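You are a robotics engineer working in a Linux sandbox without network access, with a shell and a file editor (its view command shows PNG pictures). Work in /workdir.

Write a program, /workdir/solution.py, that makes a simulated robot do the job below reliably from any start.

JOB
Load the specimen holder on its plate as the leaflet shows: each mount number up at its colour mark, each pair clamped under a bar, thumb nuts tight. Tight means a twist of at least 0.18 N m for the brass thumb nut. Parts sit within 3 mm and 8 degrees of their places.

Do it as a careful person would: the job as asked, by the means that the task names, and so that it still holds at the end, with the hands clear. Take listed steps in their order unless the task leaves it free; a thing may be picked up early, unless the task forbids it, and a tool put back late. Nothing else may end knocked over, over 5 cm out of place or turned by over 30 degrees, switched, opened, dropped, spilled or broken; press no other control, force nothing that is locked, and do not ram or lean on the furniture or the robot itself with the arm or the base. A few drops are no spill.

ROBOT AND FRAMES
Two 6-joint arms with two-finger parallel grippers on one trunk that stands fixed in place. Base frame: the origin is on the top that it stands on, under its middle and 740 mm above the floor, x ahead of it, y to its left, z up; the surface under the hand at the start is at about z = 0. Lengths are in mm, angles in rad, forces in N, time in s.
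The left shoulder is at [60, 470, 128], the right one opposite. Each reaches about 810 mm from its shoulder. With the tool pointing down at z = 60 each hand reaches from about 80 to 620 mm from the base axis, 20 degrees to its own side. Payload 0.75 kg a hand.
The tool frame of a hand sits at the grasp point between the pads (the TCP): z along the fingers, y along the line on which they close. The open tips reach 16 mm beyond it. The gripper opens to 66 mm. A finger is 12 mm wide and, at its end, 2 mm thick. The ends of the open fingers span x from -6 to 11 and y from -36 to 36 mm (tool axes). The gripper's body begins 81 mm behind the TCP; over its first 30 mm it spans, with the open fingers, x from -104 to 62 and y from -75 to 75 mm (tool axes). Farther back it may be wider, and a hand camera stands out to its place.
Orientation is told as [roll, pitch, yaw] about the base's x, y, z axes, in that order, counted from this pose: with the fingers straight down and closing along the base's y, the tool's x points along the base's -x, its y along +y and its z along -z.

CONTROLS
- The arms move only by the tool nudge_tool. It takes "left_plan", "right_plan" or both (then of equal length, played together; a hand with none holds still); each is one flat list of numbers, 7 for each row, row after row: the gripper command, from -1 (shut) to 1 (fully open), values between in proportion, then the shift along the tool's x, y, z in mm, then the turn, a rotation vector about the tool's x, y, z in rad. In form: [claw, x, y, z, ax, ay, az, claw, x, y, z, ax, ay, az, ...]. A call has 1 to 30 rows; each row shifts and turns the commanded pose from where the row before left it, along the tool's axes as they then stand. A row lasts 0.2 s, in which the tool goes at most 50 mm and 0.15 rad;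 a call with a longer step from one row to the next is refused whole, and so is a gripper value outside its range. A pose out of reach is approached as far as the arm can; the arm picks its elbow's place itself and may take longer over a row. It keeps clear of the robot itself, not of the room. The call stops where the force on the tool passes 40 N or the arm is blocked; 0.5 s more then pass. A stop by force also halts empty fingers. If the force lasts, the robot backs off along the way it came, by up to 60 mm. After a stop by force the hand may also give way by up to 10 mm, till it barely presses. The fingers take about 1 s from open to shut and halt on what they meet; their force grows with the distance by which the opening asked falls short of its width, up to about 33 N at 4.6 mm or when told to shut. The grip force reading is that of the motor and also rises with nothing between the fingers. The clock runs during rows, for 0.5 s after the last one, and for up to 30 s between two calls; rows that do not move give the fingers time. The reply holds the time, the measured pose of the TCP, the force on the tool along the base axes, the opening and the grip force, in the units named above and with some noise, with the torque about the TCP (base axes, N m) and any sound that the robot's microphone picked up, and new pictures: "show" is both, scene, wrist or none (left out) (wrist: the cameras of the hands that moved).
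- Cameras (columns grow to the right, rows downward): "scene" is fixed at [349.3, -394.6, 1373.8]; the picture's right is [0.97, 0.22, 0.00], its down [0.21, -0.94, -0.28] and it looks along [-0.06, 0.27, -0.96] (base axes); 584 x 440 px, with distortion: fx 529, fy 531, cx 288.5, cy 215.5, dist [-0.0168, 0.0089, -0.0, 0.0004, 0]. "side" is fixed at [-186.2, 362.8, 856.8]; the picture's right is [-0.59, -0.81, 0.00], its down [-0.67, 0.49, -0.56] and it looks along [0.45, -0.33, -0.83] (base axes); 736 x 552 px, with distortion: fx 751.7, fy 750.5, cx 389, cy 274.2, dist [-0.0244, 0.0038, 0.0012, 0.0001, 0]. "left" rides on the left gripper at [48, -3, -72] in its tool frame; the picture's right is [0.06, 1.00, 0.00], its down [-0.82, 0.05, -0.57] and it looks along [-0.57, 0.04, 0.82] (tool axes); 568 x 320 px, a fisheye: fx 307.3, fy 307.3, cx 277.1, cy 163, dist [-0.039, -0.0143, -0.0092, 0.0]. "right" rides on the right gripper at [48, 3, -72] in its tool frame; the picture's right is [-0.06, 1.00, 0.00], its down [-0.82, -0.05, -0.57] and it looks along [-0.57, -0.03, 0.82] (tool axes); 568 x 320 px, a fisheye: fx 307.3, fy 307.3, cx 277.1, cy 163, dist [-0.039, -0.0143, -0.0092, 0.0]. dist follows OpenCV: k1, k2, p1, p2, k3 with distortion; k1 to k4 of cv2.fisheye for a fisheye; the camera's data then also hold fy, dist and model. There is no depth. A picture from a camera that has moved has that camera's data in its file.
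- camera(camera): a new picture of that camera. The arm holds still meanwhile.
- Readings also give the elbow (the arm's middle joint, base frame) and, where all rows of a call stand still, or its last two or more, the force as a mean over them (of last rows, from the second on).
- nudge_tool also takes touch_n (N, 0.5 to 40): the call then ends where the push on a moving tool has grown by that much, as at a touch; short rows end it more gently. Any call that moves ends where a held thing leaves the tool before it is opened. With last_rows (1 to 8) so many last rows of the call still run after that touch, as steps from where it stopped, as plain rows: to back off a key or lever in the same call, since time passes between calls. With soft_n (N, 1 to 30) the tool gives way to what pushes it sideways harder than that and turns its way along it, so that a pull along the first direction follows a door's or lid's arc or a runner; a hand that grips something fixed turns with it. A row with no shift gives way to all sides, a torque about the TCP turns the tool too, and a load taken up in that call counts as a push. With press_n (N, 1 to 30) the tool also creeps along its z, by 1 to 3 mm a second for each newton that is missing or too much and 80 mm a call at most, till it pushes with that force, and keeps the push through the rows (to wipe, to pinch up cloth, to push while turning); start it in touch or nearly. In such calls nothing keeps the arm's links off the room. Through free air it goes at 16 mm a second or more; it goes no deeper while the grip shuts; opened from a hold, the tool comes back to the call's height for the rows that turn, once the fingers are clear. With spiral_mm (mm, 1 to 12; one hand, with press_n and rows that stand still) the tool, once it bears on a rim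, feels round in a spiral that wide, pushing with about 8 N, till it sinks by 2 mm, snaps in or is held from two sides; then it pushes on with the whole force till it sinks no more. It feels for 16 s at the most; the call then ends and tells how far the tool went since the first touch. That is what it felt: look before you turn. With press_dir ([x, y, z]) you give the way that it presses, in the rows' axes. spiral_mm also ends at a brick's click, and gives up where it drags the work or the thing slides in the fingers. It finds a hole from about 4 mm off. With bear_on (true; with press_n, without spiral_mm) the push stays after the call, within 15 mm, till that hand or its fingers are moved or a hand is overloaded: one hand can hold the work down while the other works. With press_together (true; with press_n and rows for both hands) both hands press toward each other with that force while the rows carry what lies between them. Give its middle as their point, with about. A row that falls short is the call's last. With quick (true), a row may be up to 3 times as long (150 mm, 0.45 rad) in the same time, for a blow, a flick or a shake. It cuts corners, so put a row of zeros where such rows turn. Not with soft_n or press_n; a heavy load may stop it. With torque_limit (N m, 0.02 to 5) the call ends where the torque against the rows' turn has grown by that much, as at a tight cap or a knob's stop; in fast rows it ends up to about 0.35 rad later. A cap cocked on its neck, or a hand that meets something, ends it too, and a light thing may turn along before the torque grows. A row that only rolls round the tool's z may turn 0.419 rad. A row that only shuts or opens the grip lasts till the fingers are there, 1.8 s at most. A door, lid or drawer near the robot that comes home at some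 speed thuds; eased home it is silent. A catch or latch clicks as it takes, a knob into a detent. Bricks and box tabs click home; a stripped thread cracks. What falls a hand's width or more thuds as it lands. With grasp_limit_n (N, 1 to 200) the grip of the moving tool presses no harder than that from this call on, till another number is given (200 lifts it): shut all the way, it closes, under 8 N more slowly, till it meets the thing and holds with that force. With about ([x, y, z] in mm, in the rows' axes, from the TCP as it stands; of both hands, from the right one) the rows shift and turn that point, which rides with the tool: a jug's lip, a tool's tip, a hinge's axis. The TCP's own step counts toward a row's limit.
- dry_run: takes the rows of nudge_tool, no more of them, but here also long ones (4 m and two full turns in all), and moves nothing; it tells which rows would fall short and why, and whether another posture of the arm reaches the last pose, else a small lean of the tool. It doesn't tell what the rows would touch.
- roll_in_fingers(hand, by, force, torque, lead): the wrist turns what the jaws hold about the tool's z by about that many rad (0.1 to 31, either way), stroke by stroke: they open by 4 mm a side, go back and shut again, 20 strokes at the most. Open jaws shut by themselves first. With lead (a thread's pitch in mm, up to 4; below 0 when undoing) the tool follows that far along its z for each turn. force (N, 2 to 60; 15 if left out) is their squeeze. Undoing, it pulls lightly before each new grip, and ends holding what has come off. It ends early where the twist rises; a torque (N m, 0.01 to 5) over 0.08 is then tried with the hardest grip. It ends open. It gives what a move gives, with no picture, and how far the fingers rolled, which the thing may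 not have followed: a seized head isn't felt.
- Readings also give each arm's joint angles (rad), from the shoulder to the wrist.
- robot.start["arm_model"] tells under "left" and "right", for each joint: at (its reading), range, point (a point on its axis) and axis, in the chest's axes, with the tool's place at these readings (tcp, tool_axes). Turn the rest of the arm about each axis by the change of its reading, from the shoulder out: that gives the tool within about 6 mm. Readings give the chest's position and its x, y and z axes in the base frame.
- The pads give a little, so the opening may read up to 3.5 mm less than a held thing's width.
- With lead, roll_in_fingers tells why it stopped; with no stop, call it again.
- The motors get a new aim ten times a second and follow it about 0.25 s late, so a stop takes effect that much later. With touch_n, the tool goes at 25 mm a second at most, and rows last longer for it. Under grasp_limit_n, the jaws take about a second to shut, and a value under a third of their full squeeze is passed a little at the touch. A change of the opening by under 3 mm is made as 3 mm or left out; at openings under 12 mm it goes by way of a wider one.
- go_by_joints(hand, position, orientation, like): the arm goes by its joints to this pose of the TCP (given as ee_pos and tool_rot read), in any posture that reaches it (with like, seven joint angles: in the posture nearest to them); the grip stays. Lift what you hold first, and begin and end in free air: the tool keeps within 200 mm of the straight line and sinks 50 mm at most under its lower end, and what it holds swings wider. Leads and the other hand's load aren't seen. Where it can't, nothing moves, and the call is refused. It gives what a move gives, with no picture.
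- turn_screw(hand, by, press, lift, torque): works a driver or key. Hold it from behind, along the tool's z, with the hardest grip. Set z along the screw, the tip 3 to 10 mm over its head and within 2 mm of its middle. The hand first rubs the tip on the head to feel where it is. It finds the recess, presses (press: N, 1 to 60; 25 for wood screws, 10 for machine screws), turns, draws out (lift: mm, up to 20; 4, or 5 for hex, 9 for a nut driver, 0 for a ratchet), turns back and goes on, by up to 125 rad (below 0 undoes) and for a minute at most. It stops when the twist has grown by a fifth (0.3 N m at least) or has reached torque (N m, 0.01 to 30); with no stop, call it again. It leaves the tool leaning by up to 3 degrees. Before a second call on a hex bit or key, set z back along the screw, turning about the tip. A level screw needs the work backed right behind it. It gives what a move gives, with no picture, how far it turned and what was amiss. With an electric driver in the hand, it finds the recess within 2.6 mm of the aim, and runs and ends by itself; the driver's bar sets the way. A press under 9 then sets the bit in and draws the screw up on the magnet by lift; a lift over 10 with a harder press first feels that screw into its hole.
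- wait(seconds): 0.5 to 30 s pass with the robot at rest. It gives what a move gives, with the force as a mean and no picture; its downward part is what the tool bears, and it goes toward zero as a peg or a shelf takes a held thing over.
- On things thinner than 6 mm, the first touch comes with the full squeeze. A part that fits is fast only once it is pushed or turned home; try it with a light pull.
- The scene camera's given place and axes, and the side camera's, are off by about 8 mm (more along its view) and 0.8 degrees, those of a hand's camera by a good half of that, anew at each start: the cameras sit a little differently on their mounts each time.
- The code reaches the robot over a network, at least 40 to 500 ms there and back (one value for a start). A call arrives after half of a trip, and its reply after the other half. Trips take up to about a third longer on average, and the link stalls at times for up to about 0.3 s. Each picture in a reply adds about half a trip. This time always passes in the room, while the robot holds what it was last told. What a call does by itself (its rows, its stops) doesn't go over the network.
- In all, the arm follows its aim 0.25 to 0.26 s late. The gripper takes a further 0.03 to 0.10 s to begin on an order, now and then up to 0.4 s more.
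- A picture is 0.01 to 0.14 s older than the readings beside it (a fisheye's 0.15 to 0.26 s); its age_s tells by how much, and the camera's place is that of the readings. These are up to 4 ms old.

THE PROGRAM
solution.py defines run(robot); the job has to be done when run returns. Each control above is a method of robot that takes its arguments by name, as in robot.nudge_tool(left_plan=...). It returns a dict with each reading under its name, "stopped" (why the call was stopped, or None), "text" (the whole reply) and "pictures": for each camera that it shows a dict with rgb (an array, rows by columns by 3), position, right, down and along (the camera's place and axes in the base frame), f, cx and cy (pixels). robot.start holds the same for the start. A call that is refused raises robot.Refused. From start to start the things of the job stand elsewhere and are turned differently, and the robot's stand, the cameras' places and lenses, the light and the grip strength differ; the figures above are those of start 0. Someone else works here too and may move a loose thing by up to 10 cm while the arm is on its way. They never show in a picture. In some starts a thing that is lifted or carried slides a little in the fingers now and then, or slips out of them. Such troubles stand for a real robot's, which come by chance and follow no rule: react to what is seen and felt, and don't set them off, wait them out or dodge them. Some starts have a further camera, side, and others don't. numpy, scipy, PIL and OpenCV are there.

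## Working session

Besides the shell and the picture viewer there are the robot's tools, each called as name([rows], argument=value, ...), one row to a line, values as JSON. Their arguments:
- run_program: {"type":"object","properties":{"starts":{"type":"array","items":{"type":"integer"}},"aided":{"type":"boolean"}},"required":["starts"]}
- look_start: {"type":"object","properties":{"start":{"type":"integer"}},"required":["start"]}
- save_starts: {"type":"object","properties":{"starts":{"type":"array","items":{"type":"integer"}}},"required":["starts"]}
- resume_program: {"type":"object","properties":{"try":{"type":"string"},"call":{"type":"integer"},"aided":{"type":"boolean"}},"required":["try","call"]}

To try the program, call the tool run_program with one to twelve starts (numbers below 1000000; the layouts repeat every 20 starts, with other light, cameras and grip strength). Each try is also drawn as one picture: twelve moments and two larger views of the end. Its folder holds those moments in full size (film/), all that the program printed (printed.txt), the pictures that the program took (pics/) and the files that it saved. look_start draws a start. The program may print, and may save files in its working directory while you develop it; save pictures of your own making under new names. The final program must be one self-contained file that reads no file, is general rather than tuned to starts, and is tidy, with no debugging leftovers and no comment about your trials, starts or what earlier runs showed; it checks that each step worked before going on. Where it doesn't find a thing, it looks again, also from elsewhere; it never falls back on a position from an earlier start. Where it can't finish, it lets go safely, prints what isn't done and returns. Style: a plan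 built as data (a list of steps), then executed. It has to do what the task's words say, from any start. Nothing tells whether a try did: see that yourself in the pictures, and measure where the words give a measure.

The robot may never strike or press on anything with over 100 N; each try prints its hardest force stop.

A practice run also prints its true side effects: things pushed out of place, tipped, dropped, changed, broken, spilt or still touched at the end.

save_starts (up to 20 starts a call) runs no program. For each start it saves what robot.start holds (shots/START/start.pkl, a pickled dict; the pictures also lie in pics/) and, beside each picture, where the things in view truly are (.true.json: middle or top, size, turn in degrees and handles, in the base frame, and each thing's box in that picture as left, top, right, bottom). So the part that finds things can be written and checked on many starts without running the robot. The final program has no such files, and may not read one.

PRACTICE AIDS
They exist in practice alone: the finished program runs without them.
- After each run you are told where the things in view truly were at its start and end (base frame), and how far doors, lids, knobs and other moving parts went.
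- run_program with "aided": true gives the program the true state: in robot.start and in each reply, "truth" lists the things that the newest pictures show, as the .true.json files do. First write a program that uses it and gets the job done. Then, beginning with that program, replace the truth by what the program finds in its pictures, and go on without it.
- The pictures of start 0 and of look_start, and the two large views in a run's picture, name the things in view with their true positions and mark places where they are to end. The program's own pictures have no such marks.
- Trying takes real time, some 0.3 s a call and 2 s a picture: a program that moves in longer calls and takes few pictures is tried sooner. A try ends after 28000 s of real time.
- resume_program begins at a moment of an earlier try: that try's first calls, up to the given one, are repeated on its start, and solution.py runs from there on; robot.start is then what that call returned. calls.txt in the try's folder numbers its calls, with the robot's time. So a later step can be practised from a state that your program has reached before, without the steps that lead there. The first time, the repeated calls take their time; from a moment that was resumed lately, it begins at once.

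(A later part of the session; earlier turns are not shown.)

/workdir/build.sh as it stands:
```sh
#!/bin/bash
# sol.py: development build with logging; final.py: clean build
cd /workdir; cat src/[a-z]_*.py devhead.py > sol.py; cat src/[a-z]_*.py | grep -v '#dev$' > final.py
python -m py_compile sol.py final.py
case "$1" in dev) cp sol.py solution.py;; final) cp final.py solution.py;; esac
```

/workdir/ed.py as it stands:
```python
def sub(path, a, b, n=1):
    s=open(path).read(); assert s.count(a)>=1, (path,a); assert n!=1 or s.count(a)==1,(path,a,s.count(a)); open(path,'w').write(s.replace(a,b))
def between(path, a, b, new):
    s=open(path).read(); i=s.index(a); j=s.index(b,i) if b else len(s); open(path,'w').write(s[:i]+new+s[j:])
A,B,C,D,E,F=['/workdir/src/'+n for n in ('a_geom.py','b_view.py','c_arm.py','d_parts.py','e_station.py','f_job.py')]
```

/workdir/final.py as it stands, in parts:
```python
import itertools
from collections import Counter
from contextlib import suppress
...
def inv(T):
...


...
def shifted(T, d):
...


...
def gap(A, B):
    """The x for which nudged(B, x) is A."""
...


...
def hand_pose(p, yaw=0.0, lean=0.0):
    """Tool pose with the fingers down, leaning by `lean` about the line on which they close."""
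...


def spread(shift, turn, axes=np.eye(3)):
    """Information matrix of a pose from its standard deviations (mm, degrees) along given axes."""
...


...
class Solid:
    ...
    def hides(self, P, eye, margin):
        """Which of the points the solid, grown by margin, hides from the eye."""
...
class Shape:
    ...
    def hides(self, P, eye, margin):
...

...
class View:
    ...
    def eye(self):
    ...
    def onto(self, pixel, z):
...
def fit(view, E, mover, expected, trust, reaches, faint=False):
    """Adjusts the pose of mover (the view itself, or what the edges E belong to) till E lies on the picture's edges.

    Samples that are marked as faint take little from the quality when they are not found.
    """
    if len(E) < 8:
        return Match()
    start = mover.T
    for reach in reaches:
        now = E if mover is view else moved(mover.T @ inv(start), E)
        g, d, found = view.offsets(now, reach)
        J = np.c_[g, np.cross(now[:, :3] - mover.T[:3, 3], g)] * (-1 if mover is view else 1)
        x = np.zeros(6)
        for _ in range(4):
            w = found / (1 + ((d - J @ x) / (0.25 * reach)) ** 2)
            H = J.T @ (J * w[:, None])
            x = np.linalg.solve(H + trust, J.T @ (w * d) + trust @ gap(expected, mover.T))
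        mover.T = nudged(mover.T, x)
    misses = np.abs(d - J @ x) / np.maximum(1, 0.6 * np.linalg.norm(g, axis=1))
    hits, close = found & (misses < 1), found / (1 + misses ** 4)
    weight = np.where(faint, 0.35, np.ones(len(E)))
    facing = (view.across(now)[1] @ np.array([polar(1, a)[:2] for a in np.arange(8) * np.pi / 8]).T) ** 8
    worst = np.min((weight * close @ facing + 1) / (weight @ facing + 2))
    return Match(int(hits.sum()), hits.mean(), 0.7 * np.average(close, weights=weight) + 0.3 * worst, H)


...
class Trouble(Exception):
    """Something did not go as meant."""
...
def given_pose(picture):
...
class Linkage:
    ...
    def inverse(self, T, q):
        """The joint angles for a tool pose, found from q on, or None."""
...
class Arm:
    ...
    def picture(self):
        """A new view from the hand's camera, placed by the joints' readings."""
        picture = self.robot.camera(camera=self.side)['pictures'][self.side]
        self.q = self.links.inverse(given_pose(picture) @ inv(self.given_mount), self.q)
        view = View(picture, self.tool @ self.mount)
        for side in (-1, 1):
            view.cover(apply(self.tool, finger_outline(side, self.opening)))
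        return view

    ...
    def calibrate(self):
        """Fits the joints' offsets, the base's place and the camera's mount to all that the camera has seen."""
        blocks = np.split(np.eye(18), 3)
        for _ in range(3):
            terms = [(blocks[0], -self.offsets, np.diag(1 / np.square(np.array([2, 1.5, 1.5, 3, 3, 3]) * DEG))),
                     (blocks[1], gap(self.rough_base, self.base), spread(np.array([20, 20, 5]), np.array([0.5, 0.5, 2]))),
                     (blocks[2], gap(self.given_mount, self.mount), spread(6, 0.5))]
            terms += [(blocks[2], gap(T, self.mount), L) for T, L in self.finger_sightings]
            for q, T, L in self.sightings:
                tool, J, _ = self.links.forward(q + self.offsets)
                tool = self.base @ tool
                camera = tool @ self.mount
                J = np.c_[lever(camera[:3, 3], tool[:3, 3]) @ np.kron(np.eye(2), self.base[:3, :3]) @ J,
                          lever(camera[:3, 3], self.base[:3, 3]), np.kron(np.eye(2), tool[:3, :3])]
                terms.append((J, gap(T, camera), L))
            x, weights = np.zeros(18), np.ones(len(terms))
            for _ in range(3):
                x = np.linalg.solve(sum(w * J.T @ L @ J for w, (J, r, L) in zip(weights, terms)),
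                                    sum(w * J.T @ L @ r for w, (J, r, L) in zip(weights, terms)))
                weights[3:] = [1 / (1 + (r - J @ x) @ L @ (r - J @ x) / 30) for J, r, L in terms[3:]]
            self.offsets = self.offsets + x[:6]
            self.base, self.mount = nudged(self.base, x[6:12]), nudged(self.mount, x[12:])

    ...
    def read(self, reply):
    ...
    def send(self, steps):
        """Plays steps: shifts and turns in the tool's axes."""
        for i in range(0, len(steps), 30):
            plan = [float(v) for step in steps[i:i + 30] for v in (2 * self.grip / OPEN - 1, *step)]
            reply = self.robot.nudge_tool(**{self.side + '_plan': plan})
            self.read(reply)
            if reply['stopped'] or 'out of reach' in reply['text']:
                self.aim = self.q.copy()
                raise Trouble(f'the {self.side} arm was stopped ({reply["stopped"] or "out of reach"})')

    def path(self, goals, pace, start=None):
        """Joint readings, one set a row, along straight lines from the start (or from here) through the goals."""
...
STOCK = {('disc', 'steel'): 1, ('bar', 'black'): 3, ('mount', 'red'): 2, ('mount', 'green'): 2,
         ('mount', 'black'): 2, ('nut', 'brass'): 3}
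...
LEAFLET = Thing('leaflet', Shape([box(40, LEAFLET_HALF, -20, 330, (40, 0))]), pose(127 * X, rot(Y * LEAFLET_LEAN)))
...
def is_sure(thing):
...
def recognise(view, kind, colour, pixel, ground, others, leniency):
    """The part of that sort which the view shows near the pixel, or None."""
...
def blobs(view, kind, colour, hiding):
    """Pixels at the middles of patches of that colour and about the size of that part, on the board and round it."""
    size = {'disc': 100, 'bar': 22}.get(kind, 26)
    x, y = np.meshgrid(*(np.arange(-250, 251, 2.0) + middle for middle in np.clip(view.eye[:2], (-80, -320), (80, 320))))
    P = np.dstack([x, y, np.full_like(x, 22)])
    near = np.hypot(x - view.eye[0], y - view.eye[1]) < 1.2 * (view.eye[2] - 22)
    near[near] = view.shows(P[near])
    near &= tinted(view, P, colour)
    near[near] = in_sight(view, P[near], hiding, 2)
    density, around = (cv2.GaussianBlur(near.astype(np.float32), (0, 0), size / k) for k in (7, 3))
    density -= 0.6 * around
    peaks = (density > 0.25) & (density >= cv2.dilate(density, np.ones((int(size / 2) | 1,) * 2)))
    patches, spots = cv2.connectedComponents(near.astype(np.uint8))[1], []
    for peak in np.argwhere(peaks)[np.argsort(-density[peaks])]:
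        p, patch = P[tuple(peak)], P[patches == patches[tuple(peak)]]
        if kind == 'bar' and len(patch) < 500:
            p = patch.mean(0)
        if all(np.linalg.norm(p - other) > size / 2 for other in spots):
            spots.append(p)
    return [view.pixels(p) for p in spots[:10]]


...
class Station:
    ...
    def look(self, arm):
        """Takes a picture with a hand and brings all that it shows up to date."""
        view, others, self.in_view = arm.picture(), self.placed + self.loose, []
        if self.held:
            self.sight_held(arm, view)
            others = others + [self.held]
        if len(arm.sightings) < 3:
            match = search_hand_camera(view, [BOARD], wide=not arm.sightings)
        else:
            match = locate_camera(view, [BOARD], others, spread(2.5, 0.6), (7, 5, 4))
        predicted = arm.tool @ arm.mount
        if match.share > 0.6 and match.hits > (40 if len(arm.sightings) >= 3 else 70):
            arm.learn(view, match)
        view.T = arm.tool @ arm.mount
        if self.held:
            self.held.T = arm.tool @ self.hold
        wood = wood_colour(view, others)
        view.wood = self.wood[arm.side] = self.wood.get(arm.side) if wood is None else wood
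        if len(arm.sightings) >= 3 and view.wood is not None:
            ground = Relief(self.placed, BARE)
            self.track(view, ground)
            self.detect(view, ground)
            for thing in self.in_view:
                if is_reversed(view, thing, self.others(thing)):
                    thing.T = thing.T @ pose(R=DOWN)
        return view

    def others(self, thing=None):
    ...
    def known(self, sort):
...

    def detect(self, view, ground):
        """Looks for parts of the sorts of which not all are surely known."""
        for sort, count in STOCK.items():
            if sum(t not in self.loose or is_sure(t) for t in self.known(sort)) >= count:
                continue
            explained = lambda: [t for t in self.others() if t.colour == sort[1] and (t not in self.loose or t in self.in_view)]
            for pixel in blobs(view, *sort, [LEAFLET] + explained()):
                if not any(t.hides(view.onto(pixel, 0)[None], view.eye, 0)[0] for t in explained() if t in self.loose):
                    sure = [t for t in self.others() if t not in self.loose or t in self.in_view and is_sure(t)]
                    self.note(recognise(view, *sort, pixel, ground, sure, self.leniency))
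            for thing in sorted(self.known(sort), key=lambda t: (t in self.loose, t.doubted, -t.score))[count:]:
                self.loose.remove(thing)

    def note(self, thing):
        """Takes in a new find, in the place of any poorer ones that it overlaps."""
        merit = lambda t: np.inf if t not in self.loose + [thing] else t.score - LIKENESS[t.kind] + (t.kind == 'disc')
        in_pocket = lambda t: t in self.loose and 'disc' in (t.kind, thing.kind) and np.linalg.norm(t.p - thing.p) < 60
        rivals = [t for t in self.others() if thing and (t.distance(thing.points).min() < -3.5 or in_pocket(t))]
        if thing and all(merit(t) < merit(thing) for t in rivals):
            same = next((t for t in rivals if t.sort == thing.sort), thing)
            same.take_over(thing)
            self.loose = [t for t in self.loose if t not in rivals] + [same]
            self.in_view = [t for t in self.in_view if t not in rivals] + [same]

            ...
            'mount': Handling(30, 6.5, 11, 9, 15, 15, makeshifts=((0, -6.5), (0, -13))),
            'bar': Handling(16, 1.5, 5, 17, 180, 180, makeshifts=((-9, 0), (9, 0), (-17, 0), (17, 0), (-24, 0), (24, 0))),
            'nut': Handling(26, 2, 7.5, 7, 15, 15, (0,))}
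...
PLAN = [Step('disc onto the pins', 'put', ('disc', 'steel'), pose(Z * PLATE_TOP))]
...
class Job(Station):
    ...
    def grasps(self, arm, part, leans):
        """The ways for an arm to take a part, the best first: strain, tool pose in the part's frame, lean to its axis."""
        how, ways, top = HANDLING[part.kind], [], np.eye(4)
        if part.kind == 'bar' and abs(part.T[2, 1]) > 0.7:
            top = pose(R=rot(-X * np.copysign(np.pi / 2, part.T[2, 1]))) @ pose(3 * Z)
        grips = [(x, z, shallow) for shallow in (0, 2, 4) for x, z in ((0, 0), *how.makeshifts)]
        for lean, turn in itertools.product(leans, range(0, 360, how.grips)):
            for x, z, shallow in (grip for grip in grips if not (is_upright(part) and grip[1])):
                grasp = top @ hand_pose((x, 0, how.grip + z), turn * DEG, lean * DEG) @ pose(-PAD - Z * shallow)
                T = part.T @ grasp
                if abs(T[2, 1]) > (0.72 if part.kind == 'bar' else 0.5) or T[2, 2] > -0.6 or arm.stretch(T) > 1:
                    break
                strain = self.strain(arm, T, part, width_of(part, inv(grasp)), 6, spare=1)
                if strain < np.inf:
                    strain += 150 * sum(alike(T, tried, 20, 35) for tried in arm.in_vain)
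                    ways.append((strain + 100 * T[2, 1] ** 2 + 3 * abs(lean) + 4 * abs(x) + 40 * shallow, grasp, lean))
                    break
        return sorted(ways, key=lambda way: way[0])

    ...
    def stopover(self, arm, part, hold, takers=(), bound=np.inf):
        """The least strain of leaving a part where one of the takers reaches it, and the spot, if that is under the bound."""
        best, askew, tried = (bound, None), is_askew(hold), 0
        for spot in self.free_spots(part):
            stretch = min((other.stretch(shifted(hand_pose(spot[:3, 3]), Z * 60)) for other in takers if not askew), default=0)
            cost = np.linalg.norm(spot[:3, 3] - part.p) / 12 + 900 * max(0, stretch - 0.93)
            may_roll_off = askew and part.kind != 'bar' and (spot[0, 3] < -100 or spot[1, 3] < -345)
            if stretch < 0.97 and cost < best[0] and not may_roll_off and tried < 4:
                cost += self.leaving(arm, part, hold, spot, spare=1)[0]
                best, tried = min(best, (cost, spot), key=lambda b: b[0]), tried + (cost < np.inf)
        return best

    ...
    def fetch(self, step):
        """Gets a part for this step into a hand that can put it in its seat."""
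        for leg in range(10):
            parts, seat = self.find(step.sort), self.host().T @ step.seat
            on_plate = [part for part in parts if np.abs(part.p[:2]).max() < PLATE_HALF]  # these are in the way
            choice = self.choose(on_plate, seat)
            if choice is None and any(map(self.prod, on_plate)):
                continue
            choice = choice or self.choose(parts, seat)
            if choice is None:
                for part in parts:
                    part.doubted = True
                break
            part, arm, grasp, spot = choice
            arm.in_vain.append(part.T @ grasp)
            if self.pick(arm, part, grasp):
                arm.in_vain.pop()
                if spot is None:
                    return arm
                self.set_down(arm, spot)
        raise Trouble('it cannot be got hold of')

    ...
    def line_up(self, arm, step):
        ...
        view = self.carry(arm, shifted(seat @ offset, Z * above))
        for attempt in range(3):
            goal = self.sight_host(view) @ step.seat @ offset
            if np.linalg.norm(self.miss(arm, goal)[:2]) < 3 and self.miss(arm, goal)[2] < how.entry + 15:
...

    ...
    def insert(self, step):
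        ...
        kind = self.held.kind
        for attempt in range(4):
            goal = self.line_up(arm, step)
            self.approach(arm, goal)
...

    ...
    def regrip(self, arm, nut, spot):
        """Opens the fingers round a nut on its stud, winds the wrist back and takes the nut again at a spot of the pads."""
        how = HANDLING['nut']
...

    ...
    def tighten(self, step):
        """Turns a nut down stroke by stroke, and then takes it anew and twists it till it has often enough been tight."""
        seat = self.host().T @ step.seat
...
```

```bash
cd /workdir && python - <<'E'
from ed import *
sub(A,"import itertools\n",'''"""Loads a six-place specimen holder on its plate: the disc, six mounts, three clamp bars and three thumb nuts.

The job is the list PLAN, which Job.run works through. The parts are found by fitting the edges of their shapes to the
hand cameras' pictures, and from the board in the same pictures each arm learns the errors of its own readings.
Lengths are in mm, angles in rad and twists in N m, unless told otherwise.
"""
import itertools
''')
sub(C,"""        blocks = np.split(np.eye(18), 3)
""","""        blocks, level = np.split(np.eye(18), 3), spread(np.array([20, 20, 5]), np.array([0.5, 0.5, 2]))
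""")
sub(C,"gap(self.rough_base, self.base), spread(np.array([20, 20, 5]), np.array([0.5, 0.5, 2]))),","gap(self.rough_base, self.base), level),")
sub(C,"""        self.q = self.links.inverse(given_pose(picture) @ inv(self.given_mount), self.q)
""","""        q = self.links.inverse(given_pose(picture) @ inv(self.given_mount), self.q)
        self.q = self.q if q is None else q
""")
sub(C,"""            reply = self.robot.nudge_tool(**{self.side + '_plan': plan})
            self.read(reply)
""","""            try:
                reply = self.robot.nudge_tool(**{self.side + '_plan': plan})
            except self.robot.Refused as refusal:
                self.aim = self.q.copy()
                raise Trouble(f'the {self.side} arm refused to move ({refusal})') from refusal
            self.read(reply)
""")
sub(D,"""    x, y = np.meshgrid(*(np.arange(-250, 251, 2.0) + middle for middle in np.clip(view.eye[:2], (-80, -320), (80, 320))))
""","""    middle = np.clip(view.eye[:2], (-80, -320), (80, 320))
    x, y = np.meshgrid(*(middle[:, None] + np.arange(-250, 251, 2.0)))
""")
sub(E,"""        predicted = arm.tool @ arm.mount
""","""        predicted = arm.tool @ arm.mount  #dev
""")
between(E,"    def detect(self, view, ground):","    def note(",'''    def present(self):
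        """The parts that are known to be where they are thought: placed, held, or seen just now."""
        return [t for t in self.others() if t not in self.loose or t in self.in_view]

    def detect(self, view, ground):
        """Looks for parts of the sorts of which not all are surely known."""
        for (kind, colour), count in STOCK.items():
            if sum(t not in self.loose or is_sure(t) for t in self.known((kind, colour))) >= count:
                continue
            for pixel in blobs(view, kind, colour, [LEAFLET] + [t for t in self.present() if t.colour == colour]):
                behind = view.onto(pixel, 0)[None]
                if not any(t.colour == colour and t.hides(behind, view.eye, 0)[0] for t in self.in_view):
                    sure = [t for t in self.present() if t not in self.loose or is_sure(t)]
                    self.note(recognise(view, kind, colour, pixel, ground, sure, self.leniency))
            for thing in sorted(self.known((kind, colour)), key=lambda t: (t in self.loose, t.doubted, -t.score))[count:]:
                self.loose.remove(thing)

''')
sub(E,"""            for thing in sorted(self.known((kind, colour)), key=lambda t: (t in self.loose, t.doubted, -t.score))[count:]:
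                self.loose.remove(thing)
""","""            surplus = sorted(self.known((kind, colour)), key=lambda t: (t in self.loose, t.doubted, -t.score))[count:]
            self.loose, self.in_view = ([t for t in some if t not in surplus] for some in (self.loose, self.in_view))
""")
sub(F,"makeshifts=((-9, 0), (9, 0), (-17, 0), (17, 0), (-24, 0), (24, 0))),","makeshifts=tuple((x, 0) for x in (-9, 9, -17, 17, -24, 24))),")
sub(F,"The ways for an arm to take a part, the best first: strain, tool pose in the part's frame, lean to its axis.","The ways for an arm to take a part, the best first: strain, tool pose in the part's frame, lean.")
sub(F,"The least strain of leaving a part where one of the takers reaches it, and the spot, if that is under the bound.","The least strain, under the bound, of leaving a part where one of the takers reaches it; and the spot.")
sub(F,"""            stretch = min((other.stretch(shifted(hand_pose(spot[:3, 3]), Z * 60)) for other in takers if not askew), default=0)
""","""            over = hand_pose(spot[:3, 3] + Z * 60)
            stretch = min((other.stretch(over) for other in takers if not askew), default=0)
""")
sub(F,"Opens the fingers round a nut on its stud, winds the wrist back and takes the nut again at a spot of the pads.","Opens the fingers round a nut, winds the wrist back and takes the nut again at a spot of the pads.")
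sub(F,"Turns a nut down stroke by stroke, and then takes it anew and twists it till it has often enough been tight.","Turns a nut down stroke by stroke, then takes it anew and twists it till it has proved tight.")
sub(F,"for leg in range(10):","for _ in range(10):")
sub(F,"""        for attempt in range(3):
            goal = self.sight_host""","""        for _ in range(3):
            goal = self.sight_host""")
sub(F,"""        for attempt in range(4):
            goal = self.line_up""","""        for _ in range(4):
            goal = self.line_up""")
sub(F,"""            for attempt in range(3):
                if self.held:""","""            for _ in range(3):
                if self.held:""")
E
./build.sh dev; awk 'length>120{print FILENAME":"FNR": "length": "$0}' final.py; cat rec.py | head -50
```

```text
"""Development: records or replays a robot."""
import pickle, time, os, numpy as np, cv2
class Recorder:
    def __init__(s,robot):
        s._r=robot; s.start=robot.start; s.Refused=robot.Refused; s.log=[('start',{},robot.start)]; s.truth=robot.start.get('truth'); s.n=0
    def __getattr__(s,name):
        f=getattr(s._r,name)
        def call(**k):
            try: r=f(**k)
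            except s.Refused as e:
                print('REFUSED',name,e); s.log.append((name,k,{'refused':str(e)})); raise
            s.n+=1
            c=dict(r); c['pictures']={a:{x:y for x,y in p.items() if x!='rgb'} for a,p in r.get('pictures',{}).items()}; c['n']=s.n
            s.log.append((name,k,c))
            if r.get('truth'): s.truth=r['truth']
            if r.get('stopped') and 'left the tool' not in r['stopped'] or 'out of reach' in r.get('text',''): print(f'  [{s.n}] {name} stopped:',r.get('stopped'),[x for x in r if 'reach' in x])
            return r
        return call
    def save(s): pickle.dump(s.log,open('log.pkl','wb'))
class Refused(Exception): pass
class End(BaseException): pass
import glob, functools
@functools.cache
def files(run):
    log=pickle.load(open(run+'/log.pkl','rb'))
    F=sorted((f for f in glob.glob(run+'/pics/*.png') if '/000_' not in f),key=lambda f:int(os.path.basename(f).split('_')[0]))
    N=[r['n'] for n,k,r in log[1:] if r.get('pictures')]
    return dict(zip(N,F[-len(N):]))
def fill(run,r):
    for a,p in r.get('pictures',{}).items():
        if 'rgb' not in p: p['rgb']=cv2.imread(files(run)[r['n']])[...,::-1].copy()
    return r
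class Replay:
    Refused=Refused
    def __init__(s,run):
        s.run=run; s.log=pickle.load(open(run+'/log.pkl','rb')); s.start=s.log[0][2]; s.i=0; s.n=0; s.truth=s.start.get('truth')
    def __getattr__(s,name):
        def call(**k):
            # pictures are matched in order; moves take the recorded readings up to the next picture
            if s.i+1>=len(s.log): raise End()
            n,kk,r=s.log[s.i+1]
            if name=='camera':
                while n!='camera':
                    s.i+=1
                    if s.i+1>=len(s.log): raise End()
                    n,kk,r=s.log[s.i+1]
                if kk!=k: print('replay diverges',s.i,kk,k); raise End()
            elif n=='camera':
                j=s.i
                while s.log[j][0]=='camera': j-=1
```

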